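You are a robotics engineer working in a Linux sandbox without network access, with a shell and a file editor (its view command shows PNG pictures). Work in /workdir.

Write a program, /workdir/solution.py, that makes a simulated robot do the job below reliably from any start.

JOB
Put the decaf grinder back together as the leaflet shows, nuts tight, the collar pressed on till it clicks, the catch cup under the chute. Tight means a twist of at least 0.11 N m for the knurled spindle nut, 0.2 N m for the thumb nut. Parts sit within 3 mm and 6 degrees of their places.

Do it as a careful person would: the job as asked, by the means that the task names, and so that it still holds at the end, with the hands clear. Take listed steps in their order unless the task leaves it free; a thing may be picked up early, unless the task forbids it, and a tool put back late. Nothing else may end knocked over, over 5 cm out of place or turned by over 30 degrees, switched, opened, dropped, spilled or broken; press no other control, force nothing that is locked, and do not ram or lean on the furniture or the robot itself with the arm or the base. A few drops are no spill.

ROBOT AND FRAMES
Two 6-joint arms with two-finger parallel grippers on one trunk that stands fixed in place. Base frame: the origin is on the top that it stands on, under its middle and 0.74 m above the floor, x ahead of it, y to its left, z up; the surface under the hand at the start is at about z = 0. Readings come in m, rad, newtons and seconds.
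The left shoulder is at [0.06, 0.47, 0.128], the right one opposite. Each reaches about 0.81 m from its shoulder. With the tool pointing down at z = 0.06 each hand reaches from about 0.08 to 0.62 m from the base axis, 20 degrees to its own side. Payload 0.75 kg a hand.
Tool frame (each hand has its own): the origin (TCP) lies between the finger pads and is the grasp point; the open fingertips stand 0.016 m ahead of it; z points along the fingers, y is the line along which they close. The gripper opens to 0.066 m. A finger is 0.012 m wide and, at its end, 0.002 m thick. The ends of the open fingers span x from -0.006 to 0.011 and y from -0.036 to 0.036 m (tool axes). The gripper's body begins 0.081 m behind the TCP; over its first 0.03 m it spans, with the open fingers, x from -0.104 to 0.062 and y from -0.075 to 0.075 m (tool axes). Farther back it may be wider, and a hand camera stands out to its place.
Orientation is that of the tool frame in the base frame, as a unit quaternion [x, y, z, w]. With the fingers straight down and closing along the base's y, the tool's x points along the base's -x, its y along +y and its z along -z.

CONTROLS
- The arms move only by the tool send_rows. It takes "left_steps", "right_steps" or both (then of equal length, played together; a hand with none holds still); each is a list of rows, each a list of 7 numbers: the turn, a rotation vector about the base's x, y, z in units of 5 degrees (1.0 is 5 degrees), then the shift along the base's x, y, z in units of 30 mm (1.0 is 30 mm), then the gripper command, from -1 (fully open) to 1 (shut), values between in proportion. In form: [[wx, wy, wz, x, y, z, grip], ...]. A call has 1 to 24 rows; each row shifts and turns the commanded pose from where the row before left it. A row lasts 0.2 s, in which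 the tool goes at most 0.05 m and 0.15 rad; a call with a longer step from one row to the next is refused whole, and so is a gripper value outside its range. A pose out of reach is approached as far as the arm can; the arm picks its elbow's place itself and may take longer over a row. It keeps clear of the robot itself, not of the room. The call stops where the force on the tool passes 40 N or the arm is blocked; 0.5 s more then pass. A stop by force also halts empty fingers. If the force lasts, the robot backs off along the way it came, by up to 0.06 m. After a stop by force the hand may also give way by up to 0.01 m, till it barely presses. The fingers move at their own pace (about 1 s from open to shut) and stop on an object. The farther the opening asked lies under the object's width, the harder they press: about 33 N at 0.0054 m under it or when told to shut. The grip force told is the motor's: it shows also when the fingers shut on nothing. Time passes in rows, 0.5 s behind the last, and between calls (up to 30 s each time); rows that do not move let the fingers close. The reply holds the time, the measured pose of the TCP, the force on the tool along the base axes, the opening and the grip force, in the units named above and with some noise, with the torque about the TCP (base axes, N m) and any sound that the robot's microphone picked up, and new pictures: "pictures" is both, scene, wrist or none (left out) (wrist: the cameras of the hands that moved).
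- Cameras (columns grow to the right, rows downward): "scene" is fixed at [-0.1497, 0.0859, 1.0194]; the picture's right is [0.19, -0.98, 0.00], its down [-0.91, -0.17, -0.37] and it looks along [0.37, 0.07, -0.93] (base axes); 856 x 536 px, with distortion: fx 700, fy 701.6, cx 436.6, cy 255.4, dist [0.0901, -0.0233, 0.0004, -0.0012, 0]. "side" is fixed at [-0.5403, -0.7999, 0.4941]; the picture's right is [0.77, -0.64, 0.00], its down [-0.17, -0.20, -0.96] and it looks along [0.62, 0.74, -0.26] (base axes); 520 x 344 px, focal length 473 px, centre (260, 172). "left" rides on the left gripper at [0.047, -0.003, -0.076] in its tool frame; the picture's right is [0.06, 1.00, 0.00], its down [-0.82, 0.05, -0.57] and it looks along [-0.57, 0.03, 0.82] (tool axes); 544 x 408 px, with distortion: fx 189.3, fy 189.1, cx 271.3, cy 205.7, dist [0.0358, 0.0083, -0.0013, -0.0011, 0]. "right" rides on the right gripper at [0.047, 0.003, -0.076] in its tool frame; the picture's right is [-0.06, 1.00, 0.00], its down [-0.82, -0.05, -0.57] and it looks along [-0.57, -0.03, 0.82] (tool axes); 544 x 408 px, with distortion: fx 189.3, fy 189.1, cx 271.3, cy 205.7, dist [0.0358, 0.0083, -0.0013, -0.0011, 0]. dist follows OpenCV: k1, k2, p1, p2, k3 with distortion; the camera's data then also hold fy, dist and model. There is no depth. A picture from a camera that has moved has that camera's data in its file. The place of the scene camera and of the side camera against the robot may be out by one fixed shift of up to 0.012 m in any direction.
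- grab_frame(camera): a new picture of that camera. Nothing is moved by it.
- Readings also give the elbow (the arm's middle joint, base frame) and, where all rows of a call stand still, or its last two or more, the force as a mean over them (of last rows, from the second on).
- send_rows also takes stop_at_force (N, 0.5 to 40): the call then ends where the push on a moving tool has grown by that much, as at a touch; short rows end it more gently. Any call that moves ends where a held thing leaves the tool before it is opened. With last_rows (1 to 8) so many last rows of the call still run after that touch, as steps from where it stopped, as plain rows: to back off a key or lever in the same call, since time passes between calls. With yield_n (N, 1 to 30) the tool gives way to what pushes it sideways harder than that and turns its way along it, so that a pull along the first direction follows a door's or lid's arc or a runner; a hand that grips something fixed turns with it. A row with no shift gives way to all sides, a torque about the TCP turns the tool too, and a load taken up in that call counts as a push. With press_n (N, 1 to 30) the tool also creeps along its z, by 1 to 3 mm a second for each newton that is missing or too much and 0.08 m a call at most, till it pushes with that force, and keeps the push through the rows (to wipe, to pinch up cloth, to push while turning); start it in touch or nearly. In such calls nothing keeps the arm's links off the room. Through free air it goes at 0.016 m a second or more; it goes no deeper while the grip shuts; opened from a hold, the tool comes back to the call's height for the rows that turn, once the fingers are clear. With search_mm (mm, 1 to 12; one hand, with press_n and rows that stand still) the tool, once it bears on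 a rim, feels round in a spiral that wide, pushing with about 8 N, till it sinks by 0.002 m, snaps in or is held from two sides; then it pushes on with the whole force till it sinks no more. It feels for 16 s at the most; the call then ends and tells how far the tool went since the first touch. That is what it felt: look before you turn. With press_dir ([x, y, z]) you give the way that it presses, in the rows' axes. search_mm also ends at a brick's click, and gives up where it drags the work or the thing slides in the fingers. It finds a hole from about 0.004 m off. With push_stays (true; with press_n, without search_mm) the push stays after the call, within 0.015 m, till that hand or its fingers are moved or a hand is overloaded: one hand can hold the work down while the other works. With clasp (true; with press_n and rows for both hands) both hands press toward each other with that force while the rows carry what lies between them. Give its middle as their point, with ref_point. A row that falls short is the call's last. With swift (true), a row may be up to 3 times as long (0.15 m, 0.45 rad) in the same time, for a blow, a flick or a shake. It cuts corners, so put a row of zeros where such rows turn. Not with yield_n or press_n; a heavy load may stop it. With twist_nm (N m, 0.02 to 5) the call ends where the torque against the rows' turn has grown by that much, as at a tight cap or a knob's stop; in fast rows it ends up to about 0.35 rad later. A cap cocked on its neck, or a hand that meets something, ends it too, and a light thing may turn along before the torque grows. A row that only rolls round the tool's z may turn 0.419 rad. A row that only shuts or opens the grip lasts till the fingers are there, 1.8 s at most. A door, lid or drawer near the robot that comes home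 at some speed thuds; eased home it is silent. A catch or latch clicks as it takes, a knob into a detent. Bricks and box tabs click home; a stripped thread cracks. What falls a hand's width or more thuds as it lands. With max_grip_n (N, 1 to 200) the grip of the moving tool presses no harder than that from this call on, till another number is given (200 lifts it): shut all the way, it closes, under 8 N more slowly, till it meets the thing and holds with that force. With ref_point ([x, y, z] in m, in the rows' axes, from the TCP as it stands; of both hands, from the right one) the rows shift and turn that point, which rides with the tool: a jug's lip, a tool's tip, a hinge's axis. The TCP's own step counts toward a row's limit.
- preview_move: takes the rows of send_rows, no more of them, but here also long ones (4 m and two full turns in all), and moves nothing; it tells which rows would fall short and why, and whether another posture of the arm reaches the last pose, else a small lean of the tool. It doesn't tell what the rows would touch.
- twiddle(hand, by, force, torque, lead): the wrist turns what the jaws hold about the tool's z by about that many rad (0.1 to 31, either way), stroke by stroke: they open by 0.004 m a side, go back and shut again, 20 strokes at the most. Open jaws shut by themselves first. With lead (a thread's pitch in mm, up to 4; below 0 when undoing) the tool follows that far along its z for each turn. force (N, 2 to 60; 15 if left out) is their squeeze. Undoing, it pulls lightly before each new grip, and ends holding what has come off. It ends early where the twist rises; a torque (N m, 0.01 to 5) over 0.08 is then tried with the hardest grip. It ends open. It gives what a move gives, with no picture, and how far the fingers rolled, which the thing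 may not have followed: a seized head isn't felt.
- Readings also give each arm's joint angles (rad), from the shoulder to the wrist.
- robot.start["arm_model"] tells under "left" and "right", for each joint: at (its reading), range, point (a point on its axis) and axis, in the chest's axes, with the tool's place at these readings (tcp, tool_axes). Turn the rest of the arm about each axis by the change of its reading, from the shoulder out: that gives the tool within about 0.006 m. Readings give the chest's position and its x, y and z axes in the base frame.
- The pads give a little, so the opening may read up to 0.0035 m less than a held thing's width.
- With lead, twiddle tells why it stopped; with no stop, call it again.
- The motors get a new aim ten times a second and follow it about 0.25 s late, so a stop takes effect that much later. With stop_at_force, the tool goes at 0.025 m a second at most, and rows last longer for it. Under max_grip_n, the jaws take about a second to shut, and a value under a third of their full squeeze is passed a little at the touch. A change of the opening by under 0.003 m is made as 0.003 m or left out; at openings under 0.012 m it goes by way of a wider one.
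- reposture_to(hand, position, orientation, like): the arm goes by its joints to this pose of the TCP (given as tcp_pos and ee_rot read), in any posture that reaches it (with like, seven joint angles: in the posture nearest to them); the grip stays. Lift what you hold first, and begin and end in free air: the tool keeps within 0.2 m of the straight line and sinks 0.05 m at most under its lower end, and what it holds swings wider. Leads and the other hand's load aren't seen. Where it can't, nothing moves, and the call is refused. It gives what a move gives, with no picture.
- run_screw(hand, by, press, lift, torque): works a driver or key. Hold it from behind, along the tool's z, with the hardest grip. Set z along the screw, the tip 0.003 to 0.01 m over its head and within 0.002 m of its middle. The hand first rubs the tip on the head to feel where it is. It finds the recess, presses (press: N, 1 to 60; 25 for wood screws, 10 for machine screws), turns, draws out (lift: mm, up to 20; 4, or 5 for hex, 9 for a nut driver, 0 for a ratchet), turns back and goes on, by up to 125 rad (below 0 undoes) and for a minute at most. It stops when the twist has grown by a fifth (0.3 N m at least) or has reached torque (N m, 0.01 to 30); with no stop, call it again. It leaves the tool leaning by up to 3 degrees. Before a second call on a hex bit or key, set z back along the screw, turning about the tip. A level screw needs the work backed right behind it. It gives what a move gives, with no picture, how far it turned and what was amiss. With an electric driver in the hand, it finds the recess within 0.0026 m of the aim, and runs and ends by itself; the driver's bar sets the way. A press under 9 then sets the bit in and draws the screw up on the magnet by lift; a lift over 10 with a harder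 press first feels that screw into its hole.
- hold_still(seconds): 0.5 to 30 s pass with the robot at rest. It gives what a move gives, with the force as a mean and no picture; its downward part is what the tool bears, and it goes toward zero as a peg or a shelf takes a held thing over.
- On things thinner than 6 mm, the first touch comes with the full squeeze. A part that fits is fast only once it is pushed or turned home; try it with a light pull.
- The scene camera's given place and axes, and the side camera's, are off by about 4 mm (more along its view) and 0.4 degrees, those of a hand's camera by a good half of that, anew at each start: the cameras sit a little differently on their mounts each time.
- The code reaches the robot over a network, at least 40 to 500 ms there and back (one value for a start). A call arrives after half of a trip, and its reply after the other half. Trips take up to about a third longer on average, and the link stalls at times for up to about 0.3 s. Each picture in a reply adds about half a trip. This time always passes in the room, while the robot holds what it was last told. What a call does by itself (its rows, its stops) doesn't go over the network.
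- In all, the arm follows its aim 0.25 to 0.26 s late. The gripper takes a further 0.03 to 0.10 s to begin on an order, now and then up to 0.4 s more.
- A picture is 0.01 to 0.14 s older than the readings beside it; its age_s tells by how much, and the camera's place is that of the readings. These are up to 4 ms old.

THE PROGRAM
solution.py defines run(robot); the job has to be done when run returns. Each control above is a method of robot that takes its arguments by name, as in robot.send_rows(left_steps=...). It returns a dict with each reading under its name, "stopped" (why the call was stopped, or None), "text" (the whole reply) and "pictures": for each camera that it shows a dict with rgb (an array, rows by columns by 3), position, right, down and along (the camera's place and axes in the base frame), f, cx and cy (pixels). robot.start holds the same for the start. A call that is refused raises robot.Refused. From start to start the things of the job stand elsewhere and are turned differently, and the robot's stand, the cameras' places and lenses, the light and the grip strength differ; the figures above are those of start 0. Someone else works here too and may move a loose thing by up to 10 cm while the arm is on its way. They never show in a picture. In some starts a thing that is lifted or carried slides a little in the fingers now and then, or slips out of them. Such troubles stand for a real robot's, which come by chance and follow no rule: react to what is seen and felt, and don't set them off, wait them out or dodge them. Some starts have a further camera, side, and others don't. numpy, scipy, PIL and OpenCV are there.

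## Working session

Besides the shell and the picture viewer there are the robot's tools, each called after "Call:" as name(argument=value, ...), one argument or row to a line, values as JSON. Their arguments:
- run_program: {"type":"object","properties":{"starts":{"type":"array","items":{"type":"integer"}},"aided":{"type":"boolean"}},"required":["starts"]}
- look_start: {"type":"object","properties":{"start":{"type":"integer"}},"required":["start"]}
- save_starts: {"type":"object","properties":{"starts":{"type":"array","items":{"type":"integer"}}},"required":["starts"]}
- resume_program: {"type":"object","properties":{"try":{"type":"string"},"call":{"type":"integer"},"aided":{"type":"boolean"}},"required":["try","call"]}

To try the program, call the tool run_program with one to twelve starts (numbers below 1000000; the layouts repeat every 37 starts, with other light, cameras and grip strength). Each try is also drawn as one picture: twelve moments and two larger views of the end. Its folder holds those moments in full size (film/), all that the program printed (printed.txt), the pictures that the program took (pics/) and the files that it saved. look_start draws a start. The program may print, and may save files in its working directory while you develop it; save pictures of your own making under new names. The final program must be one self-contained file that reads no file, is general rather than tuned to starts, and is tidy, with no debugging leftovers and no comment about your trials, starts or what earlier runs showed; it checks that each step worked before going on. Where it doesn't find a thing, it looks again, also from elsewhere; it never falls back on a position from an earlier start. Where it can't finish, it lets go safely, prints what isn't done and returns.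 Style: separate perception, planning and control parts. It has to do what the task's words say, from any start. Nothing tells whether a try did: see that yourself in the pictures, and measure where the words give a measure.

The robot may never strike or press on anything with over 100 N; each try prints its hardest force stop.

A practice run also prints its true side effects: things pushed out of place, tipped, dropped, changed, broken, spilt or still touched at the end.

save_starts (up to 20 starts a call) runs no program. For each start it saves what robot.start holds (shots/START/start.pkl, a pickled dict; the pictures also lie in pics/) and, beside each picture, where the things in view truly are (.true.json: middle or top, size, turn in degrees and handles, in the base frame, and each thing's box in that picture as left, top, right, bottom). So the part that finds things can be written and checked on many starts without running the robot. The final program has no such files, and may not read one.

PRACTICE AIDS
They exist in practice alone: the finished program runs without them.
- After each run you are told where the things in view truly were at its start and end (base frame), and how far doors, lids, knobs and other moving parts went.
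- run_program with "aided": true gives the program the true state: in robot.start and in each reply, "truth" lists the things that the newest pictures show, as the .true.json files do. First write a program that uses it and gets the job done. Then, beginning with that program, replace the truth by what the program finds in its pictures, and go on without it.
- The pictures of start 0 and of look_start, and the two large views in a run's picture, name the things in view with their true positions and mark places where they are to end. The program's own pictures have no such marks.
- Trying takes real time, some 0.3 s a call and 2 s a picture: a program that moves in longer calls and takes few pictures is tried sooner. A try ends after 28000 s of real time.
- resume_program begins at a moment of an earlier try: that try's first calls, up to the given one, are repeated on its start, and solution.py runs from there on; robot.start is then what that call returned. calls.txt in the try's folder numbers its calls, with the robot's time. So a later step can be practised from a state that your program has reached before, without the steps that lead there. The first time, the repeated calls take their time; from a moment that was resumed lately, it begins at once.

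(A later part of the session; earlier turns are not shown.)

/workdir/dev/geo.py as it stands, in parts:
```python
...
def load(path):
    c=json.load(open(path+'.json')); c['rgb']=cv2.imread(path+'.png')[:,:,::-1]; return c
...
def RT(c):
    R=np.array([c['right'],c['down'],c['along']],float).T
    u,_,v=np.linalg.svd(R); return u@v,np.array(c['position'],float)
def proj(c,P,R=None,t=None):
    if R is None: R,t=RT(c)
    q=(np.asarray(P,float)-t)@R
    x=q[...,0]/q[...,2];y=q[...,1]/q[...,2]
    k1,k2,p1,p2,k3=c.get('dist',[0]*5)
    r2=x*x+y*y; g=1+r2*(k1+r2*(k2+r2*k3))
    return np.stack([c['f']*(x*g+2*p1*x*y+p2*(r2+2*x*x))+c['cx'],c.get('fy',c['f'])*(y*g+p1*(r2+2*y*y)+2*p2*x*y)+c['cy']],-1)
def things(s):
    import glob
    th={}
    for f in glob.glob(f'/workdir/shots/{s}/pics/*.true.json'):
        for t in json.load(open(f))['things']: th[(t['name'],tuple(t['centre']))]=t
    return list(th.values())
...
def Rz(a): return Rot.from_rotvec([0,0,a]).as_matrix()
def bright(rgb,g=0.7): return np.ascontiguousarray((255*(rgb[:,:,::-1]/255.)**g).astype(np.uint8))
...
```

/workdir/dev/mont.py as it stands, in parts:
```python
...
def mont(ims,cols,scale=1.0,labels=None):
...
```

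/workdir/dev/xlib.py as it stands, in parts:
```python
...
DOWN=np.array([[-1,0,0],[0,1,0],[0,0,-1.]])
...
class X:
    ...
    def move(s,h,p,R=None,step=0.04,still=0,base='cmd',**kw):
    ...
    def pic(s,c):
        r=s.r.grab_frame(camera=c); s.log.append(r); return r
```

```bash
cd /workdir; cat > dev/ba.py <<'E'
"""dev-only: edge-based bundle adjustment of shapes and true camera poses"""
import sys; sys.path.insert(0,'/workdir/dev')
from geo import *
from scipy.ndimage import map_coordinates
P0=dict(pw=95,pd=91,pt=8,pr=3,bw=87,by0=-10,by1=86,bt=103,br=6,sy=38,sx=66,st=120,spt=155,
 bear_R=10.8,bear_r=4.4,sw_R=17,sw_hub=7.5,sw_r=4.4,cone_top=9,cone_r=4.4,bush_R=8.8,bush_r=4.4,nut_R=10,nut_r=4,th_R=12.7,th_r=3.5,
 ring_R=24,ring_r=18,col_R=32,col_z=20,col_n=26.5,col_r=20.5,hop_R=28.8,hop_r=26,lid_R=29,lid_z=10,cup_R=26,hs_R=28.3,hs_r=24.5,hs_ear=12,hs_ez=8,hs_h=4,sw_z=2)
def circles(n,p):
    return {'brass bearing':[(p['bear_R'],8),(p['bear_r'],8)],'sweeper':[(p['sw_R'],p['sw_z']),(p['sw_r'],9)],'cone burr':[(p['cone_top'],20),(p['cone_r'],20)],
    'red bush':[(p['bush_R'],9),(p['bush_r'],9)],'knurled spindle nut':[(p['nut_R'],12),(p['nut_r'],12)],'thumb nut':[(p['th_R'],14),(p['th_r'],14)],
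    'ring burr':[(p['ring_R'],28),(p['ring_r'],28)],'grind collar':[(p['col_R'],p['col_z']),(p['col_r'],30)],'bean hopper':[(p['hop_R'],75),(p['hop_r'],75)],
    'knobbed lid':[(p['lid_R'],p['lid_z'])],'catch cup':[(p['cup_R'],58)],'burr housing':[(p['hs_R'],34),(p['hs_r'],34),(p['hs_h'],p['hs_ez'],p['sx']),(p['hs_h'],p['hs_ez'],-p['sx'])]}.get(n,[])
def boxsil(lo,hi,r,eye,n=14):
    lo=np.array(lo,float)+r;hi=np.array(hi,float)-r
    P=[];T=[];V=[]
    s=np.linspace(0.04,0.96,n)
    for a in range(3):
        b,c=(a+1)%3,(a+2)%3
        for sb in(0,1):
            for sc in(0,1):
                q=np.zeros((n,3)); q[:,a]=lo[a]+s*(hi[a]-lo[a]); q[:,b]=(lo,hi)[sb][b]; q[:,c]=(lo,hi)[sc][c]
                d=np.array([eye[b]-q[0,b],eye[c]-q[0,c]])*[2*sb-1,2*sc-1]
                L=np.hypot(*d); th=np.arctan2(d[1],d[0]); be=np.arccos(min(1,r/L))
                c1=(th+be+np.pi)%(2*np.pi)-np.pi;c2=(th-be+np.pi)%(2*np.pi)-np.pi
                ang=c1 if abs(c1-np.pi/4)<abs(c2-np.pi/4) else c2
                ok=0.12<ang<np.pi/2-0.12 or (abs(ang-np.pi/4)<np.pi/4 and ((b==2 and sb and ang<.8) or (c==2 and sc and ang>.8)))
                q[:,b]+=r*np.cos(ang)*(2*sb-1); q[:,c]+=r*np.sin(ang)*(2*sc-1)
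                t=np.zeros((n,3));t[:,a]=1
                P.append(q);T.append(t);V.append(np.full(n,ok and (a!=2 or hi[2]-lo[2]>20)))
    return np.concatenate(P),np.concatenate(T),np.concatenate(V)
def hitbox(P,eye,lo,hi):
    d=eye-P
    with np.errstate(divide='ignore',invalid='ignore'):
        a=(np.array(lo)-P)/d;b=(np.array(hi)-P)/d
    t0=np.minimum(a,b).max(1);t1=np.maximum(a,b).min(1)
    return (t1>np.maximum(t0,0.02))&(t0<1)
def model(th,p,eye,only=None):
    """points (m), tangents, visible, ids"""
    Ps=[];Ts=[];Vs=[];I=[]
    m=[t for t in th if 'motor' in t['name']][0]
    Rm=Rz(np.radians(m['yaw']));om=np.array(m['centre'])*[1,1,0]
    e=Rm.T@(eye-om)*1000
    blo,bhi=[-p['bw'],p['by0'],0],[p['bw'],p['by1'],p['bt']]
    def add(P,T,V,R,o,i): Ps.append(P/1000@R.T+o);Ts.append(T@R.T);Vs.append(V);I.extend([i]*len(P))
    P,T,V=boxsil([-p['pw'],-p['pd'],0],[p['pw'],p['pd'],p['pt']],p['pr'],e); add(P,T,V&~hitbox(P,e,np.array(blo)-2,np.array(bhi)+2),Rm,om,'plate')
    P,T,V=boxsil(blo,bhi,p['br'],e)
    g=P+(P-e)*((P[:,2]-8)/(e[2]-P[:,2]))[:,None]
    add(P,T,V&(P[:,2]>14)&((abs(g[:,0])>99)|(abs(g[:,1])>95)),Rm,om,'body')
    for t in th:
        for c in circles(t['name'],p):
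            a=np.arange(24)*2*np.pi/24
            P=np.c_[c[0]*np.cos(a)+(c[2] if len(c)>2 else 0),c[0]*np.sin(a),np.full(24,c[1])];T=np.c_[-np.sin(a),np.cos(a),0*a]
            R=Rz(np.radians(t['yaw']));o=np.array(t['centre'])*[1,1,0]
            W=(P/1000@R.T+o-om)@Rm*1000
            V=~hitbox(W,e,np.array(blo)-3,np.array(bhi)+3)
            v=eye-o; 
            if v[2]/np.linalg.norm(v)<0.6: V&=False
            add(P,T,V,R,o,t['name'])
    return np.concatenate(Ps),np.concatenate(Ts),np.concatenate(Vs),np.array(I)
def fingermask(c):
    m=np.ones(c['rgb'].shape[:2],np.uint8)
    if c['f']<300:
        cv2.fillPoly(m,[np.array([[0,160],[216,146],[222,190],[135,380],[90,408],[0,408]]),np.array([[544,170],[320,146],[316,190],[385,380],[420,408],[544,408]])],0)
    return m
def prep(c):
    im=cv2.GaussianBlur(c['rgb'].astype(np.float32),(0,0),0.6)
    c['im']=im; c['mask']=fingermask(c)
def samp(im,uv):
    sh=uv.shape[:-1]; u=uv.reshape(sh[0],-1,2).astype(np.float32)
    return cv2.remap(im,u[...,0],u[...,1],cv2.INTER_LINEAR,borderMode=cv2.BORDER_REPLICATE).reshape(sh+im.shape[2:])
def visible(c,P,V,R,t):
    q=(P-t)@R; uv=proj(c,P,R,t); h,w=c['mask'].shape
    ok=V&(q[:,2]>0.02)&(np.hypot(q[:,0],q[:,1])<2.2*q[:,2])&(uv[:,0]>4)&(uv[:,0]<w-5)&(uv[:,1]>4)&(uv[:,1]<h-5)
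    ii=np.clip(np.nan_to_num(uv),0,[w-1,h-1]).astype(int); return ok&(c['mask'][ii[:,1],ii[:,0]]>0)
def normals(c,P,T,R,t):
    uv=proj(c,P,R,t); d=proj(c,P+T*1e-4,R,t)-uv; d/=np.linalg.norm(d,axis=1)[:,None]; return uv,np.c_[d[:,1],-d[:,0]]
def search(c,uv,n,rng):
    s=np.arange(-rng-1,rng+1.01,0.25); d=np.c_[-n[:,1],n[:,0]]
    pr=sum(samp(c['im'],uv[:,None]+s[None,:,None]*n[:,None]+k*d[:,None]) for k in(-.7,0,.7))/3
    g=np.linalg.norm(pr[:,6:]-pr[:,:-6],axis=2); s=s[3:-3]
    pk=np.zeros_like(g);pk[:,1:-1]=(g[:,1:-1]>=g[:,2:])&(g[:,1:-1]>g[:,:-2])
    k=(g*pk*np.exp(-0.5*(s/rng)**2)).argmax(1).clip(1,len(s)-2); i=np.arange(len(k))
    a,b,cc=g[i,k-1],g[i,k],g[i,k+1]
    off=s[k]+0.25*np.clip(0.5*(a-cc)/np.minimum(a-2*b+cc,-1e-6),-1,1)
    return uv+off[:,None]*n,np.clip(b/20,0,1)*(pk[i,k]>0)*(b>6)
def apply(R,t,x): return Rot.from_rotvec(x[:3]).as_matrix()@R,t+x[3:]
def coarse(c,th,p,R,t,rng=7,pivot=0.2):
    P,T,V,I=model(th,p,t); ok=visible(c,P,V,R,t); P=P[ok];T=T[ok]
    uv,n=normals(c,P,T,R,t)
    im=cv2.GaussianBlur(np.log(c['im']+15),(0,0),1.3); gx=cv2.Sobel(im,cv2.CV_32F,1,0)/8;gy=cv2.Sobel(im,cv2.CV_32F,0,1)/8
    best=(-1,)
    g=np.radians(np.arange(-rng,rng+.01,0.5))
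    for rz in np.radians(np.arange(-min(rng,5),min(rng,5)+.1,1)):
        W=np.array([[a,b,rz] for a in g for b in g]); Rs=Rot.from_rotvec(W).as_matrix()
        Q=np.einsum('kji,nj->kni',Rs,P-t)+t
        u=proj(c,Q,R,t)
        sc=np.minimum(np.linalg.norm(samp(gx,u)*n[:,:1]+samp(gy,u)*n[:,1:],axis=2),0.12).sum(1)
        k=sc.argmax()
        if sc[k]>best[0]:best=(sc[k],W[k])
    return apply(R,t,np.r_[best[1],0,0,0])
def fitcam(c,th,p,R,t,rngs=(6,4,3,2,1.5),prior=0.006):
    t0=t.copy()
    for rng in rngs:
        P,T,V,I=model(th,p,t); ok=visible(c,P,V,R,t); P=P[ok];T=T[ok]
        uv,n=normals(c,P,T,R,t); m,w=search(c,uv,n,rng)
        for it in range(4):
            f=lambda x:((proj(c,P,*apply(R,t,x))-m)*n).sum(1)
            r=f(np.zeros(6)); J=np.stack([(f(e*1e-5)-r)/1e-5 for e in np.eye(6)],1)
            ww=w/(1+(r/(rng/4))**2)/max(1,rng/2)**2
            H=J.T@(J*ww[:,None])+np.diag([1,1,1]+[1/prior**2]*3); g=J.T@(ww*r)+np.r_[0,0,0,(t-t0)/prior**2]
            R,t=apply(R,t,-np.linalg.solve(H,g))
    return R,t,dict(n=len(P),inl=float((w*(abs(r)<0.7)).sum()/len(P)),sd=np.sqrt(np.diag(np.linalg.inv(H))),H=H)
def draw(c,th,p,R,t,k=2):
    im=cv2.resize(bright(c['rgb']),None,fx=k,fy=k,interpolation=cv2.INTER_CUBIC)
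    P,T,V,I=model(th,p,t); ok=visible(c,P,V,R,t)
    for u in proj(c,P[ok],R,t): cv2.circle(im,tuple(np.round(((u+.5)*k-.5)*8).astype(int)),6,(0,255,0),-1,cv2.LINE_AA,3)
    return im
E
cat > dev/t1.py <<'E'
from ba import *; from mont import mont
D=pickle.load(open('/workdir/runs/004_start0/rec.pkl','rb'))['rec']
th=things(0); ims=[]
for i,r in enumerate(D):
    c=r['pic']; prep(c); R0,t0=RT(c)
    R,t=coarse(c,th,P0,R0,t0); R,t,q=fitcam(c,th,P0,R,t)
    r['R'],r['t'],r['q']=R,t,q
    print(i,r['hand'],r['tag'][:10],q['n'],round(q['inl'],2),np.round(np.degrees(Rot.from_matrix(R@R0.T).as_rotvec()),1),np.round((t-t0)*1000,1),np.round(q['sd'][3:]*1000,1))
    if i in(3,22,24,32): ims.append(draw(c,th,P0,R,t,1.5))
cv2.imwrite('/workdir/dev/v/a.png',mont(ims,2))
pickle.dump(D,open('/workdir/dev/d4.pkl','wb'))
E
cd dev; time python3 t1.py
```

```text
0 left brass bear 300 0.68 [-0.8 -3.1 -2.8] [-3.3  3.1 -2. ] [0.7 1.  0.7]
1 left brass bear 102 0.67 [-0.9 -2.  -3.8] [-1.   1.6  0.2] [1.5 2.4 2.4]
2 left brass bear 145 0.74 [-1.2 -1.5 -3.8] [0.1 3.1 1.4] [1.4 1.1 1. ]
3 left sweeper 314 0.64 [-0.4 -2.9 -2.8] [-2.2  2.5 -1. ] [0.7 0.8 0.5]
4 left sweeper 164 0.57 [-0.4 -2.7 -3.6] [-2.3  1.3 -0.1] [1.5 0.6 0.8]
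5 left sweeper 66 0.67 [ 2.3 -1.7 -3.1] [ 0.2 -3.4 -2.1] [2.4 1.3 0.8]
6 left knurled sp 328 0.69 [ 0.8 -3.  -2.2] [-0.9 -0.9 -1.1] [0.8 1.4 1. ]
7 left knurled sp 179 0.66 [-0.1 -3.4 -3. ] [-2.1  2.4 -2. ] [0.5 0.9 0.6]
8 left knurled sp 215 0.68 [ 1.  -2.7 -3.1] [-0.6  1.1 -0.4] [0.7 0.8 0.5]
9 left cone burr 960 1.0 [ 1.4 -0.8  0.1] [0. 0. 0.] [6. 6. 6.]
10 left cone burr 960 0.61 [-0.3  2.  -9. ] [-0.  0.  0.] [6. 6. 6.]
11 left cone burr 79 0.94 [ 2.1 -1.6 -3.6] [ 0.7  2.3 -0.6] [4.2 0.7 0.9]
12 left burr housi 960 0.83 [ 2.2 10.6  2.6] [-0.  0.  0.] [6. 6. 6.]
13 left burr housi 960 0.0 [-7. -7. -5.] [0. 0. 0.] [6. 6. 6.]
14 left burr housi 72 0.96 [ 3.5 -2.1 -3. ] [-3.5  0.  -0.6] [1.5 5.5 0.9]
15 left thumb nut 373 0.7 [ 1.5 -2.2 -2.2] [ 3.8 -5.7  3.3] [1.5 0.8 0.9]
16 left thumb nut 147 0.75 [ 0.3 -2.  -3. ] [ 4.1 -1.8  2.7] [1.4 0.8 1.3]
17 left thumb nut 181 0.6 [-0.5 -3.  -2.8] [ 1.6 -0.8  1.5] [0.4 0.5 0.5]
18 left red bush 960 1.0 [ 0.8 -6.3 -0.4] [0. 0. 0.] [6. 6. 6.]
19 left red bush 100 0.28 [-0.7 -5.1 -1.8] [-1.4  1.9 -3. ] [3.5 1.5 2.4]
20 left red bush 139 0.69 [-0.2 -3.3 -2.3] [ 0.3 -0.6  2.5] [0.8 0.6 0.9]
21 left motor 960 0.89 [-2.   6.   8.8] [0. 0. 0.] [6. 6. 6.]
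22 left motor 159 0.72 [ 1.1 -2.3 -2.3] [-0.4 -3.3 -0.1] [1.2 0.6 0.3]
23 left motor 257 0.69 [ 1.  -2.2 -1.8] [ 3.6 -5.7  2.1] [1.7 1.1 0.5]
24 left motor 230 0.68 [ 0.6 -1.9 -2.4] [ 5.8 -1.   0.2] [1.1 0.8 0.4]
25 left motor 303 0.62 [ 0.5 -2.3 -2. ] [ 4.5 -7.4  3.4] [1.6 0.9 0.8]
26 left motor 247 0.59 [ 0.8 -2.5 -2.6] [ 3.7 -7.9  4.1] [1.3 0.7 0.8]
27 left motor 323 0.71 [ 0.3 -2.7 -1.7] [-1.6 -8.2  5. ] [1.5 0.8 0.7]
28 left motor 212 0.65 [ 0.2 -2.4 -2.2] [ 0.2 -7.   4.3] [1.5 0.8 1.2]
29 left motor 225 0.71 [ 0.6 -2.5 -1.6] [-4.2 -1.4  3.1] [1.5 1.4 0.8]
30 left motor 150 0.73 [ 0.8 -2.8 -2. ] [-5.2 -1.7  3.7] [1.4 1.  0.7]
31 left motor 303 0.67 [ 0.3 -1.8 -1.6] [-2.9 -1.5  3. ] [1.7 1.  0.9]
32 left motor 241 0.63 [ 0.1 -1.8 -2. ] [-3.   0.3  3.1] [1.2 0.7 0.7]
33 left cup 265 0.75 [-0.6 -3.1 -2.2] [-6.3 -0.8  0.1] [1.6 1.1 0.5]
34 left cup 256 0.67 [-0.3 -2.5 -3. ] [-2.8 -1.5  0.6] [0.6 0.5 0.3]
35 left motor 282 0.61 [ 0.6 -1.9 -1.8] [ 4.5 -4.8  2.5] [1.4 1.4 1. ]
36 left motor 134 0.74 [ 1.1 -1.4 -2. ] [ 2.2 -7.6  3.6] [0.9 1.3 1.1]
37 right ring burr 117 0.83 [-0.8 -1.5 -1.9] [-1.5  4.8 -5.2] [1.5 1.7 0.8]
38 right ring burr 102 0.66 [-0.2 -0.9 -0.9] [ 0.1  1.2 -4.6] [0.7 1.  1.1]
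39 right ring burr 102 0.52 [-0.3 -0.7 -0.9] [-0.4  1.5 -4.9] [0.7 0.6 0.6]
40 right grind coll 75 0.71 [-1.2 -1.1 -2.4] [-1.3  6.2 -4.1] [1.3 1.9 0.5]
41 right grind coll 43 0.64 [-0.5 -1.   1.4] [-1.7 -0.1 -2.7] [2.  6.  1.7]
42 right grind coll 960 0.0 [-7. -7. -5.] [0. 0. 0.] [6. 6. 6.]
43 right bean hoppe 960 0.0 [7.  6.5 5. ] [0. 0. 0.] [6. 6. 6.]
44 right bean hoppe 34 0.86 [-1.  -1.2  2.3] [-0.7 -0.  -3.4] [1.3 6.  1.8]
45 right bean hoppe 38 0.27 [-0.6  0.8  6.4] [-1.2 -0.1 -1.8] [3.2 5.7 1.3]
46 right knobbed li 219 0.7 [ 0.6 -1.5 -1.5] [-2.4  0.5 -3.6] [0.8 0.6 0.5]
47 right knobbed li 38 0.82 [ 0.5 -1.  -0.8] [-1.5  0.2 -4.6] [1.1 1.9 1.4]
48 right knobbed li 64 0.66 [ 0.4 -0.6 -0.7] [-0.8  0.3 -4.2] [0.4 0.5 0.4]
real	0m21.875s
user	0m22.146s
sys	0m1.149s
```

View /workdir/dev/v/a.png

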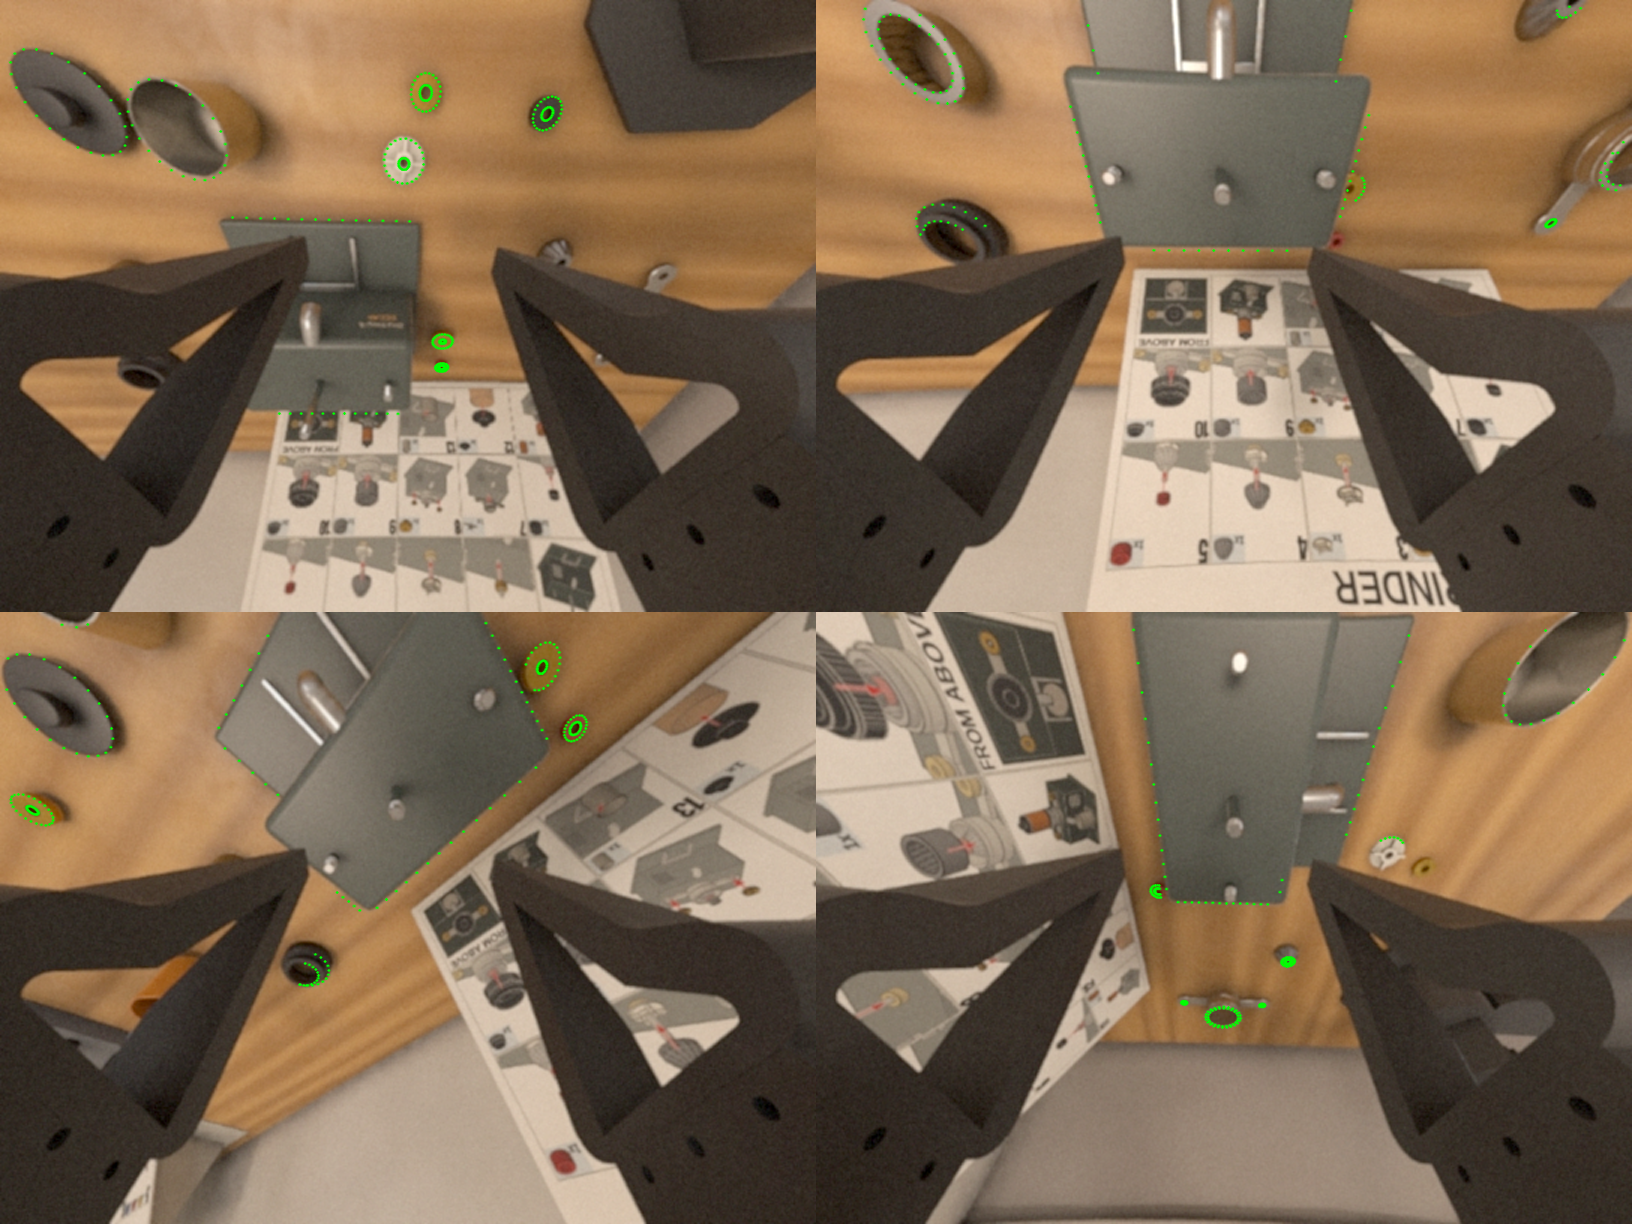

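```bash
cd /workdir; cat > dev/kin.py <<'E'
import numpy as np
from scipy.spatial.transform import Rotation as Rot
def Rz(a): c,s=np.cos(a),np.sin(a); return np.array([[c,-s,0],[s,c,0],[0,0,1.]])
def Ry(a): c,s=np.cos(a),np.sin(a); return np.array([[c,0,s],[0,1.,0],[-s,0,c]])
SH={'left':np.array([0.06,0.47,0.128]),'right':np.array([0.06,-0.47,0.128])}
SG={'left':-1,'right':1}
UP=np.array([0.05955,0,0.3]); FORE=0.3; HAND=0.1997
LO=np.array([-3.05,-1.815,0.035,-3.05,-1.83,-3.05]);HI=np.array([3.05,1.2217,3.1,3.05,2.199,3.05])
def q6(l): return np.delete(np.array(l,float),2)
def chain(h,q):
    s=SG[h]; R=Rz(s*q[0]); p=SH[h]; ax=[np.array([0,0,s*1.]),R[:,1]]; pt=[p,p]
    R=R@Ry(q[1]); p=p+R@UP; ax.append(R[:,1]); pt.append(p)
    R=R@Ry(q[2]); p=p+R[:,2]*FORE; ax.append(s*R[:,2]); pt.append(p)
    R=R@Rz(s*q[3]); ax.append(R[:,1]); pt.append(p)
    R=R@Ry(q[4]); ax.append(s*R[:,2]); pt.append(p)
    R=R@Rz(s*q[5]); p=p+R[:,2]*HAND
    return p,R,np.array(ax),np.array(pt)
def fk(h,q): return chain(h,q)[:2]
def ik(h,p,R):
    s=SG[h]; w=p-R[:,2]*HAND-SH[h]; a=np.arctan2(w[1],w[0]); r=np.hypot(w[0],w[1]); d=np.linalg.norm(w); L=np.linalg.norm(UP)
    c=(d*d-L*L-FORE**2)/(2*L*FORE)
    if abs(c)>1: return None
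    e=np.arccos(c); up=np.arctan2(r,w[2])-np.arctan2(FORE*np.sin(e),L+FORE*np.cos(e)); off=np.arctan2(UP[0],UP[2])
    q2=up-off;q4=e+off
    M=(Rz(a)@Ry(q2+q4)).T@R
    return np.array([s*a,q2,q4,s*np.arctan2(M[1,2],M[0,2]),np.arccos(np.clip(M[2,2],-1,1)),s*np.arctan2(M[2,1],-M[2,0])])
def okq(q,m=0.05): return q is not None and (q>LO+m).all() and (q<HI-m).all() and q[2]>0.4 and q[4]>0.3
E
cd dev; python3 - <<'E'
from kin import *; import pickle
D=pickle.load(open('d4.pkl','rb'))
E=[]
for r in D:
    h=r['hand'];q=q6(r['read'][h+'_joint angles']);p,R=fk(h,q)
    P=np.array(r['read'][h+'_tcp_pos']);Q=Rot.from_quat(r['read'][h+'_ee_rot']).as_matrix()
    c=r['pic'];Rc=np.array([c['right'],c['down'],c['along']]).T
    E.append(np.r_[(p-P)*1000,np.degrees(Rot.from_matrix(R@Q.T).as_rotvec()),Q.T@(c['position']-P)*1000,np.degrees(Rot.from_matrix(Q.T@Rc).as_euler('ZYX')),(ik(h,P,Q)-q)*1000])
E=np.array(E);np.set_printoptions(precision=2,suppress=True,linewidth=200)
print(E[:37].mean(0),E[:37].std(0),E[37:].mean(0),E[37:].std(0),sep='\n')
E
cd ..; cat > dev/e3.py <<'E'
def run(robot):
    x=X(robot); rng=np.random.default_rng(int(robot.start['left_tcp_pos'][0]*1e4))
    T={}
    for t in robot.start['truth']: T[(t['name'],tuple(t['centre']))]=t
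    rec=[]
    def shot(h,tag):
        r=x.pic(h); p=dict(r['pictures'][h])
        for t in r['truth']: T[(t['name'],tuple(t['centre']))]=t
        rec.append(dict(tag=tag,hand=h,pic=p,truth=r['truth'],read={k:v for k,v in x.last.items() if k not in('pictures','truth')},cmd=x.cmd[h]))
    def go(h,p,R):
        p0,R0=x.cmd[h]; w=Rot.from_matrix(R@R0.T).as_rotvec()
        if not all(okq(ik(h,p0+(p-p0)*s,Rot.from_rotvec(w*s).as_matrix()@R0)) for s in np.linspace(0.1,1,10)): return False
        qs=np.array([ik(h,p0+(p-p0)*s,Rot.from_rotvec(w*s).as_matrix()@R0) for s in np.linspace(0,1,20)])
        if abs(np.diff(qs,axis=0)).max()>1: return False
        x.move(h,p,R,still=1); return True
    M=[t for t in T.values() if 'motor' in t['name']][0]; mc=np.array(M['centre'])*[1,1,0]
    x.move('right',[0.25,-0.5,0.25],DOWN); x.move('left',[0.25,0.55,0.25],DOWN)
    shot('scene','park') if 0 else rec.append(dict(tag='scene',hand='scene',pic=x.pic('scene')['pictures']['scene']))
    for h in ('left','right'):
        n=0
        for it in range(3000):
            if n>=(30 if h=='left' else 8): break
            az=np.arctan2(*(mc-SH[h])[1::-1])
            R=Rot.from_rotvec(np.r_[rng.normal(0,0.03 if n%2 else 0.18,2),0]).as_matrix()@Rz(az+rng.uniform(-2,2) if h=='left' else az+rng.uniform(-.6,.6))@DOWN
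            p=mc+np.r_[rng.uniform(-.08,.08,2),rng.uniform(.195,.27)] if h=='left' else mc+np.r_[rng.uniform(-.2,.05),rng.uniform(-.3,-.1),rng.uniform(.19,.22)]
            if p[0]<0.43 and p[0]>0.15 and go(h,p,R): shot(h,'motor'); n+=1
        x.move(h,x.cmd[h][0]*[1,1,0]+[0,0,0.2],Rz(-0.5 if h=='left' else 0.5)@DOWN)
        for t in list(T.values()):
            c=np.array(t['centre'])*[1,1,0]
            if t['name'] in('grinder motor','grinder leaflet','tap handle') or (c[1]>0.05)!=(h=='left') or np.linalg.norm(c[:2])<0.17 or np.linalg.norm((c-SH[h])[:2])<0.2 or (c[0]>0.42 and c[1]>0): continue
            az=np.arctan2(*(c-SH[h])[1::-1]); R=Rz(az+rng.uniform(-.7,.7))@DOWN
            if not go(h,c+[0,0,0.2],R): continue
            shot(h,t['name'])
            if np.abs((c-mc)[:2]).max()>0.16 and go(h,c+[0,0,max(0.05,t['size'][2]+0.04)],R):
                shot(h,t['name']); go(h,c+[0,0,0.2],R)
        x.move(h,[0.25,SH[h][1],0.25],DOWN)
    pickle.dump(dict(rec=rec,start=robot.start,things=list(T.values())),open('rec.pkl','wb'))
E
sed -i 's/        print(h,.t./        if 0: print(h,"t"/' dev/xlib.py; cat dev/xlib.py dev/kin.py dev/e3.py > solution.py
```

```text
[ -0.04  -0.04   0.02   0.     0.02  -0.08  47.37  -2.7  -75.29  86.65  -0.01 -35.1    0.04  -0.12   0.23  -0.3   -0.19   1.5 ]
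[0.22 0.25 0.3  0.07 0.07 0.06 0.28 0.36 0.16 0.05 0.05 0.05 0.96 0.74 1.02 1.33 1.13 1.31]
[  0.01  -0.19   0.21  -0.02   0.02   0.05  46.92   2.35 -76.11  93.46  -0.02 -35.12   0.28   0.     0.66  -0.05  -1.19   1.07]
[0.39 0.22 0.28 0.06 0.05 0.05 0.14 0.2  0.13 0.03 0.04 0.05 0.71 1.04 1.39 0.56 1.37 0.75]
```

Call:
run_program(
  starts=[0,9,12,32],
  aided=true,
)

```text
start 0: the program ran to its end; ended at 166 s after 122 calls; force stops 0; side effects: none; picture: runs/005_start0/film.png
truly, at the start (base frame, m): grinder motor middle [0.324, 0.17, 0.078], turned -90.0 degrees; brass bearing middle [0.136, 0.265, 0.004], turned 5.0 degrees; sweeper middle [0.182, 0.249, 0.005], turned 85.0 degrees; cone burr middle [0.268, 0.407, 0.01], turned 144.0 degrees; red bush middle [0.441, 0.303, 0.005], turned -165.0 degrees; burr housing middle [0.357, 0.524, 0.017], turned -1.0 degrees; ring burr middle [0.306, -0.034, 0.014], turned -81.0 degrees; bean hopper middle [0.339, -0.202, 0.038], turned -71.0 degrees; knobbed lid middle [0.155, 0.011, 0.014], turned 133.0 degrees; catch cup middle [0.16, 0.108, 0.029], turned 67.0 degrees; knurled spindle nut middle [0.148, 0.356, 0.006], turned -105.0 degrees; thumb nut middle [0.385, 0.299, 0.007], turned 158.0 degrees; thumb nut middle [0.16, -0.089, 0.007], turned 51.0 degrees; grind collar middle [0.437, -0.084, 0.015], turned -80.0 degrees; grinder leaflet middle [0.575, 0.284, 0.133], turned -90.0 degrees
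truly, at the end (base frame, m): grinder motor middle [0.324, 0.17, 0.078], turned -90.0 degrees; brass bearing middle [0.136, 0.265, 0.004], turned 5.0 degrees; sweeper middle [0.182, 0.249, 0.005], turned 85.0 degrees; cone burr middle [0.268, 0.407, 0.01], turned 144.0 degrees; red bush middle [0.441, 0.303, 0.005], turned -165.0 degrees; burr housing middle [0.357, 0.524, 0.017], turned -1.0 degrees; ring burr middle [0.306, -0.034, 0.014], turned -81.0 degrees; bean hopper middle [0.339, -0.202, 0.038], turned -71.0 degrees; knobbed lid middle [0.155, 0.011, 0.014], turned 133.0 degrees; catch cup middle [0.16, 0.108, 0.029], turned 67.0 degrees; knurled spindle nut middle [0.148, 0.356, 0.006], turned -105.0 degrees; thumb nut middle [0.385, 0.299, 0.007], turned 158.0 degrees; thumb nut middle [0.16, -0.089, 0.007], turned 51.0 degrees; grind collar middle [0.437, -0.084, 0.015], turned -80.0 degrees; tap handle middle [0.225, -0.43, 0.07], turned 90.0 degrees; tap handle middle [0.285, -0.43, 0.07], turned 90.0 degrees

start 9: the program ran to its end; ended at 203 s after 121 calls; force stops 0; side effects: none; picture: runs/005_start9/film.png
truly, at the start (base frame, m): grinder motor middle [0.313, 0.128, 0.078], turned -6.0 degrees; brass bearing middle [0.197, 0.284, 0.004], turned 148.0 degrees; sweeper middle [0.357, 0.486, 0.005], turned -135.0 degrees; cone burr middle [0.228, 0.373, 0.01], turned 159.0 degrees; red bush middle [0.097, 0.148, 0.005], turned -24.0 degrees; burr housing middle [0.39, 0.348, 0.017], turned -94.0 degrees; ring burr middle [0.436, -0.055, 0.014], turned 100.0 degrees; bean hopper middle [0.526, -0.078, 0.038], turned 168.0 degrees; knobbed lid middle [0.105, -0.109, 0.014], turned -148.0 degrees; catch cup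 middle [0.299, -0.075, 0.029], turned -27.0 degrees; knurled spindle nut middle [0.048, 0.267, 0.006], turned 67.0 degrees; thumb nut middle [0.239, -0.249, 0.007], turned -150.0 degrees; thumb nut middle [0.111, 0.057, 0.007], turned 82.0 degrees; grind collar middle [0.367, -0.222, 0.015], turned 28.0 degrees; tap handle middle [0.345, -0.48, 0.07], turned 90.0 degrees; tap handle middle [0.285, -0.48, 0.07], turned 90.0 degrees
truly, at the end (base frame, m): grinder motor middle [0.313, 0.128, 0.078], turned -6.0 degrees; brass bearing middle [0.197, 0.284, 0.004], turned 148.0 degrees; sweeper middle [0.357, 0.486, 0.005], turned -135.0 degrees; cone burr middle [0.228, 0.373, 0.01], turned 159.0 degrees; red bush middle [0.097, 0.148, 0.005], turned -24.0 degrees; burr housing middle [0.39, 0.348, 0.017], turned -94.0 degrees; ring burr middle [0.436, -0.055, 0.014], turned 100.0 degrees; bean hopper middle [0.526, -0.078, 0.038], turned 168.0 degrees; knobbed lid middle [0.105, -0.109, 0.014], turned -148.0 degrees; catch cup middle [0.299, -0.075, 0.029], turned -27.0 degrees; knurled spindle nut middle [0.048, 0.267, 0.006], turned 67.0 degrees; thumb nut middle [0.239, -0.249, 0.007], turned -150.0 degrees; thumb nut middle [0.111, 0.057, 0.007], turned 82.0 degrees; grind collar middle [0.453, -0.206, 0.015], turned 28.0 degrees; tap handle middle [0.285, -0.48, 0.07], turned 90.0 degrees; tap handle middle [0.225, -0.48, 0.07], turned 90.0 degrees

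start 12: the program ran to its end; ended at 175 s after 117 calls; force stops 0; side effects: none; picture: runs/005_start12/film.png
truly, at the start (base frame, m): grinder motor middle [0.333, 0.283, 0.078], turned 97.0 degrees; brass bearing middle [0.328, 0.459, 0.004], turned -133.0 degrees; sweeper middle [0.193, 0.408, 0.005], turned 164.0 degrees; cone burr middle [0.324, 0.541, 0.01], turned 134.0 degrees; red bush middle [0.197, 0.193, 0.005], turned -176.0 degrees; burr housing middle [0.195, 0.602, 0.017], turned 19.0 degrees; ring burr middle [0.131, 0.02, 0.014], turned 163.0 degrees; bean hopper middle [0.407, -0.013, 0.038], turned -153.0 degrees; knobbed lid middle [0.124, 0.146, 0.014], turned -142.0 degrees; catch cup middle [0.323, -0.126, 0.029], turned 44.0 degrees; knurled spindle nut middle [0.152, 0.34, 0.006], turned -71.0 degrees; thumb nut middle [0.311, -0.006, 0.007], turned -109.0 degrees; thumb nut middle [0.52, 0.074, 0.007], turned 166.0 degrees; grind collar middle [0.305, 0.093, 0.015], turned -56.0 degrees; tap handle middle [0.285, -0.33, 0.07], turned 90.0 degrees; tap handle middle [0.345, -0.33, 0.07], turned 90.0 degrees
truly, at the end (base frame, m): grinder motor middle [0.333, 0.283, 0.078], turned 97.0 degrees; brass bearing middle [0.38, 0.469, 0.004], turned -133.0 degrees; sweeper middle [0.193, 0.408, 0.005], turned 164.0 degrees; cone burr middle [0.324, 0.541, 0.01], turned 134.0 degrees; red bush middle [0.197, 0.193, 0.005], turned -176.0 degrees; burr housing middle [0.195, 0.602, 0.017], turned 19.0 degrees; ring burr middle [0.131, 0.02, 0.014], turned 163.0 degrees; bean hopper middle [0.407, -0.013, 0.038], turned -153.0 degrees; knobbed lid middle [0.124, 0.146, 0.014], turned -142.0 degrees; catch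 cup middle [0.323, -0.126, 0.029], turned 44.0 degrees; knurled spindle nut middle [0.152, 0.34, 0.006], turned -71.0 degrees; thumb nut middle [0.311, -0.006, 0.007], turned -109.0 degrees; thumb nut middle [0.52, 0.074, 0.007], turned 166.0 degrees; grind collar middle [0.305, 0.093, 0.015], turned -56.0 degrees; tap handle middle [0.225, -0.33, 0.07], turned 90.0 degrees; tap handle middle [0.285, -0.33, 0.07], turned 90.0 degrees

start 32: the program ran to its end; ended at 159 s after 126 calls; force stops 0; side effects: none; picture: runs/005_start32/film.png
truly, at the start (base frame, m): grinder motor middle [0.382, 0.188, 0.078], turned 178.0 degrees; brass bearing middle [0.347, 0.027, 0.004], turned 177.0 degrees; sweeper middle [0.146, 0.242, 0.005], turned 99.0 degrees; cone burr middle [0.274, 0.35, 0.01], turned -52.0 degrees; red bush middle [0.307, 0.056, 0.005], turned 176.0 degrees; burr housing middle [0.365, 0.408, 0.017], turned 92.0 degrees; ring burr middle [0.216, 0.209, 0.014], turned -22.0 degrees; bean hopper middle [0.463, -0.25, 0.038], turned -160.0 degrees; knobbed lid middle [0.351, -0.101, 0.014], turned 22.0 degrees; catch cup middle [0.604, -0.132, 0.029], turned -39.0 degrees; knurled spindle nut middle [0.254, 0.5, 0.006], turned -156.0 degrees; thumb nut middle [0.254, -0.069, 0.007], turned -123.0 degrees; thumb nut middle [0.434, -0.019, 0.007], turned -34.0 degrees; grind collar middle [0.18, -0.213, 0.015], turned 65.0 degrees; grinder leaflet middle [0.616, 0.377, 0.133], turned -88.0 degrees; tap handle middle [0.275, -0.43, 0.07], turned 90.0 degrees
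truly, at the end (base frame, m): grinder motor middle [0.382, 0.188, 0.078], turned 178.0 degrees; brass bearing middle [0.347, 0.027, 0.004], turned 177.0 degrees; sweeper middle [0.146, 0.242, 0.005], turned 99.0 degrees; cone burr middle [0.274, 0.35, 0.01], turned -52.0 degrees; red bush middle [0.307, 0.056, 0.005], turned 176.0 degrees; burr housing middle [0.365, 0.408, 0.017], turned 92.0 degrees; ring burr middle [0.216, 0.209, 0.014], turned -22.0 degrees; bean hopper middle [0.463, -0.25, 0.038], turned -160.0 degrees; knobbed lid middle [0.351, -0.101, 0.014], turned 22.0 degrees; catch cup middle [0.604, -0.132, 0.029], turned -39.0 degrees; knurled spindle nut middle [0.254, 0.5, 0.006], turned -156.0 degrees; thumb nut middle [0.254, -0.069, 0.007], turned -123.0 degrees; thumb nut middle [0.434, -0.019, 0.007], turned -34.0 degrees; grind collar middle [0.18, -0.213, 0.015], turned 65.0 degrees; tap handle middle [0.275, -0.43, 0.07], turned 90.0 degrees; tap handle middle [0.335, -0.43, 0.07], turned 90.0 degrees
```

```bash
cd /workdir/dev; sed -i 's/ok=V&(q\[:,2\]>0.02)/ok=V.astype(bool)\&(q[:,2]>0.02)/; s/V.append(np.full(n,ok and (a!=2 or hi\[2\]-lo\[2\]>20)))/V.append(np.full(n,bool(ok and (a!=2 or hi[2]-lo[2]>20))))/' ba.py
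cat > t2.py <<'E'
from ba import *; from mont import mont
import copy
P0.update(by1=84,bw=86,bt=103,col_z=18,col_R=31.5)
V=[]
for s,f in [(0,'004_start0'),(0,'005_start0'),(9,'005_start9'),(12,'005_start12'),(32,'005_start32')]:
    d=pickle.load(open(f'/workdir/runs/{f}/rec.pkl','rb'))
    th=[t for t in things(s) if t['name'] not in('tap handle','grinder leaflet',{9:'grind collar',12:'brass bearing'}.get(s))]
    for r in d['rec']:
        if r['hand']=='scene': continue
        c=r['pic']; prep(c); R0,t0=RT(c)
        R,t=coarse(c,th,P0,R0,t0,6); R,t,q=fitcam(c,th,P0,R,t)
        r.update(R=R,t=t,q=q,start=s,run=f); del c['im'],c['mask']; V.append(r)
pickle.dump(V,open('V.pkl','wb'))
E
time python3 t2.py
cat > t3.py <<'E'
from ba import *
import copy
V=pickle.load(open('V.pkl','rb'))
TH={s:[t for t in things(s) if t['name'] not in('tap handle','grinder leaflet',{9:'grind collar',12:'brass bearing'}.get(s))] for s in (0,9,12,32)}
TH0=copy.deepcopy(TH)
p=dict(P0); p.update(by1=84,bw=86,bt=103,col_z=18,col_R=31.5)
keys=[k for k in p if k not in('sy','st','spt','sw_hub','col_n','hs_ear')]
sig=np.array([0.2 if k in('pw','pd') else 3 for k in keys]); pv0=np.array([p[k] for k in keys],float)
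idx={};n=len(keys)
for s in TH:
    for i,t in enumerate(TH[s]): idx[s,i]=n;n+=3
for r in V: prep(r['pic'])
def model2(th,p,t):
    P,T,Vv,I=model(th,p,t)
    own=np.concatenate([np.full(336,[i for i,x in enumerate(th) if 'motor' in x['name']][0])]+[np.full(24*len(circles(x['name'],p)),i) for i,x in enumerate(th)]).astype(int)
    return P,T,Vv,own
for it,rng in enumerate((3,2.5,2,2,1.5,1.5,1.5)):
    H=np.zeros((n,n));g=np.zeros(n);tot=[]
    for r in V:
        c=r['pic'];th=TH[r['start']]
        R,t,q=fitcam(c,th,p,r['R'],r['t'],(rng,),0.02); r.update(R=R,t=t,q=q)
        if q['inl']<0.5 or q['n']<40 or np.linalg.norm(t-c['position'])>0.02: continue
        P,T,Vv,own=model2(th,p,t); ok=visible(c,P,Vv,R,t)
        uv,nn=normals(c,P[ok],T[ok],R,t); m,w=search(c,uv,nn,rng)
        f=lambda P,R=R,t=t:((proj(c,P,R,t)-m)*nn).sum(1)
        e=f(P[ok]); Jc=np.stack([(f(P[ok],*apply(R,t,x*1e-5))-e)/1e-5 for x in np.eye(6)],1)
        G=np.stack([(f(P[ok]+x*1e-5)-e)/1e-5 for x in np.eye(3)],1)
        J=np.zeros((len(e),n))
        for k,key in enumerate(keys):
            if it<1 or key in r.setdefault('keys',set()):
                J[:,k]=((model(th,{**p,key:p[key]+0.05},t)[0]-P)[ok]*G).sum(1)/0.05
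                if abs(J[:,k]).max()>0: r.setdefault('keys',set()).add(key)
        o=own[ok]
        for i in set(o):
            a=idx[r['start'],i]; s=o==i; J[s,a:a+2]=G[s,:2]/1000; d=P[ok][s]-th[i]['centre']; J[s,a+2]=np.radians(-d[:,1]*G[s,0]+d[:,0]*G[s,1])
        ww=w/(1+(e/(rng/4))**2); tot.append(np.median(abs(e)))
        Hc=Jc.T@(Jc*ww[:,None])+np.diag([1,1,1]+[1/0.01**2]*3); B=J.T@(Jc*ww[:,None]); K=B@np.linalg.inv(Hc)
        H+=J.T@(J*ww[:,None])-K@B.T; g+=J.T@(ww*e)-K@(Jc.T@(ww*e))
    pr=np.full(n,1/0.3**2);pr[:len(keys)]=1/sig**2; x=np.zeros(n); x[:len(keys)]=np.array([p[k] for k in keys])-pv0
    for (s,i),a in idx.items(): x[a:a+2]=(np.array(TH[s][i]['centre'])-TH0[s][i]['centre'])[:2]*1000; x[a+2]=TH[s][i]['yaw']-TH0[s][i]['yaw']
    C=np.linalg.inv(H+np.diag(pr)); d=-C@(g+pr*x)
    for k,key in enumerate(keys): p[key]+=d[k]
    for (s,i),a in idx.items(): TH[s][i]['centre']=np.array(TH[s][i]['centre'])+np.r_[d[a:a+2]/1000,0]; TH[s][i]['yaw']+=d[a+2]
    print(it,len(tot),np.mean(tot),flush=True)
print({k:(round(float(p[k]),2),round(float(C[i,i]**.5),2)) for i,k in enumerate(keys)})
for r in V:
    r['R'],r['t'],r['q']=fitcam(r['pic'],TH[r['start']],p,r['R'],r['t'],(2,1.5,1.5),0.02); del r['pic']['im'],r['pic']['mask']
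pickle.dump((V,TH,p),open('V2.pkl','wb'))
E
time python3 t3.py
```

```text
Traceback (most recent call last):
  File "/workdir/dev/t2.py", line 11, in <module>
    R,t=coarse(c,th,P0,R0,t0,6); R,t,q=fitcam(c,th,P0,R,t)
        ~~~~~~^^^^^^^^^^^^^^^^^
  File "/workdir/dev/ba.py", line 97, in coarse
    sc=np.minimum(np.linalg.norm(samp(gx,u)*n[:,:1]+samp(gy,u)*n[:,1:],axis=2),0.12).sum(1)
                                 ~~~~^^^^^^
  File "/workdir/dev/ba.py", line 70, in samp
    return cv2.remap(im,u[...,0],u[...,1],cv2.INTER_LINEAR,borderMode=cv2.BORDER_REPLICATE).reshape(sh+im.shape[2:])
           ~~~~~~~~~^^^^^^^^^^^^^^^^^^^^^^^^^^^^^^^^^^^^^^^^^^^^^^^^^^^^^^^^^^^^^^^^^^^^^^^
cv2.error: OpenCV(4.12.0) /io/opencv/modules/imgproc/src/imgwarp.cpp:1703: error: (-215:Assertion failed) !_map1.empty() in function 'remap'


real	0m32.515s
user	0m32.867s
sys	0m1.534s
Traceback (most recent call last):
  File "/workdir/dev/t3.py", line 3, in <module>
    V=pickle.load(open('V.pkl','rb'))
                  ~~~~^^^^^^^^^^^^^^
FileNotFoundError: [Errno 2] No such file or directory: 'V.pkl'

real	0m0.525s
user	0m0.661s
sys	0m0.052s
```

```bash
cd /workdir/dev; python3 - <<'E'
s=open('t2.py').read()
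s=s.replace("        R,t=coarse(c,th,P0,R0,t0,6); R,t,q=fitcam(c,th,P0,R,t)\n","        try: R,t=coarse(c,th,P0,R0,t0,6); R,t,q=fitcam(c,th,P0,R,t)\n        except cv2.error: continue\n")
open('t2.py','w').write(s)
s=open('ba.py').read()
s=s.replace("    sh=uv.shape[:-1]; u=","    if uv.size==0: raise cv2.error('empty')\n    sh=uv.shape[:-1]; u=")
open('ba.py','w').write(s)
s=open('t3.py').read()
s=s.replace("V=pickle.load(open('V.pkl','rb'))","V=[r for r in pickle.load(open('V.pkl','rb')) if r['q']['n']>=40 and r['q']['inl']>0.4]")
open('t3.py','w').write(s)
E
time python3 t2.py; time python3 t3.py
```

```text
0 241 0.34821884304557893
1 250 0.2669777541412906
2 250 0.2382492206787281
3 250 0.22759327610226937
4 249 0.21518931462406993
5 251 0.2145634601961156
6 251 0.21331573545052604
{'pw': (95.02, 0.1), 'pd': (90.97, 0.11), 'pt': (13.21, 0.24), 'pr': (5.97, 0.33), 'bw': (87.74, 0.12), 'by0': (-13.98, 0.23), 'by1': (85.86, 0.16), 'bt': (100.19, 0.22), 'br': (8.87, 0.57), 'sx': (66.02, 0.07), 'bear_R': (10.45, 0.04), 'bear_r': (4.16, 0.03), 'sw_R': (17.4, 0.03), 'sw_r': (4.1, 0.03), 'cone_top': (8.94, 0.04), 'cone_r': (4.19, 0.04), 'bush_R': (8.76, 0.04), 'bush_r': (4.11, 0.04), 'nut_R': (10.26, 0.05), 'nut_r': (3.98, 0.04), 'th_R': (12.6, 0.03), 'th_r': (3.84, 0.03), 'ring_R': (24.12, 0.03), 'ring_r': (18.22, 0.03), 'col_R': (32.32, 0.07), 'col_z': (19.37, 0.17), 'col_r': (20.18, 0.06), 'hop_R': (28.98, 0.07), 'hop_r': (26.15, 0.06), 'lid_R': (28.76, 0.04), 'lid_z': (10.56, 0.13), 'cup_R': (24.69, 0.04), 'hs_R': (28.89, 0.07), 'hs_r': (24.93, 0.06), 'hs_ez': (8.25, 0.12), 'hs_h': (4.2, 0.03), 'sw_z': (2.68, 0.1)}
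real	0m57.882s
user	0m58.629s
sys	0m2.735s

real	1m57.447s
user	3m43.636s
sys	0m0.910s
```

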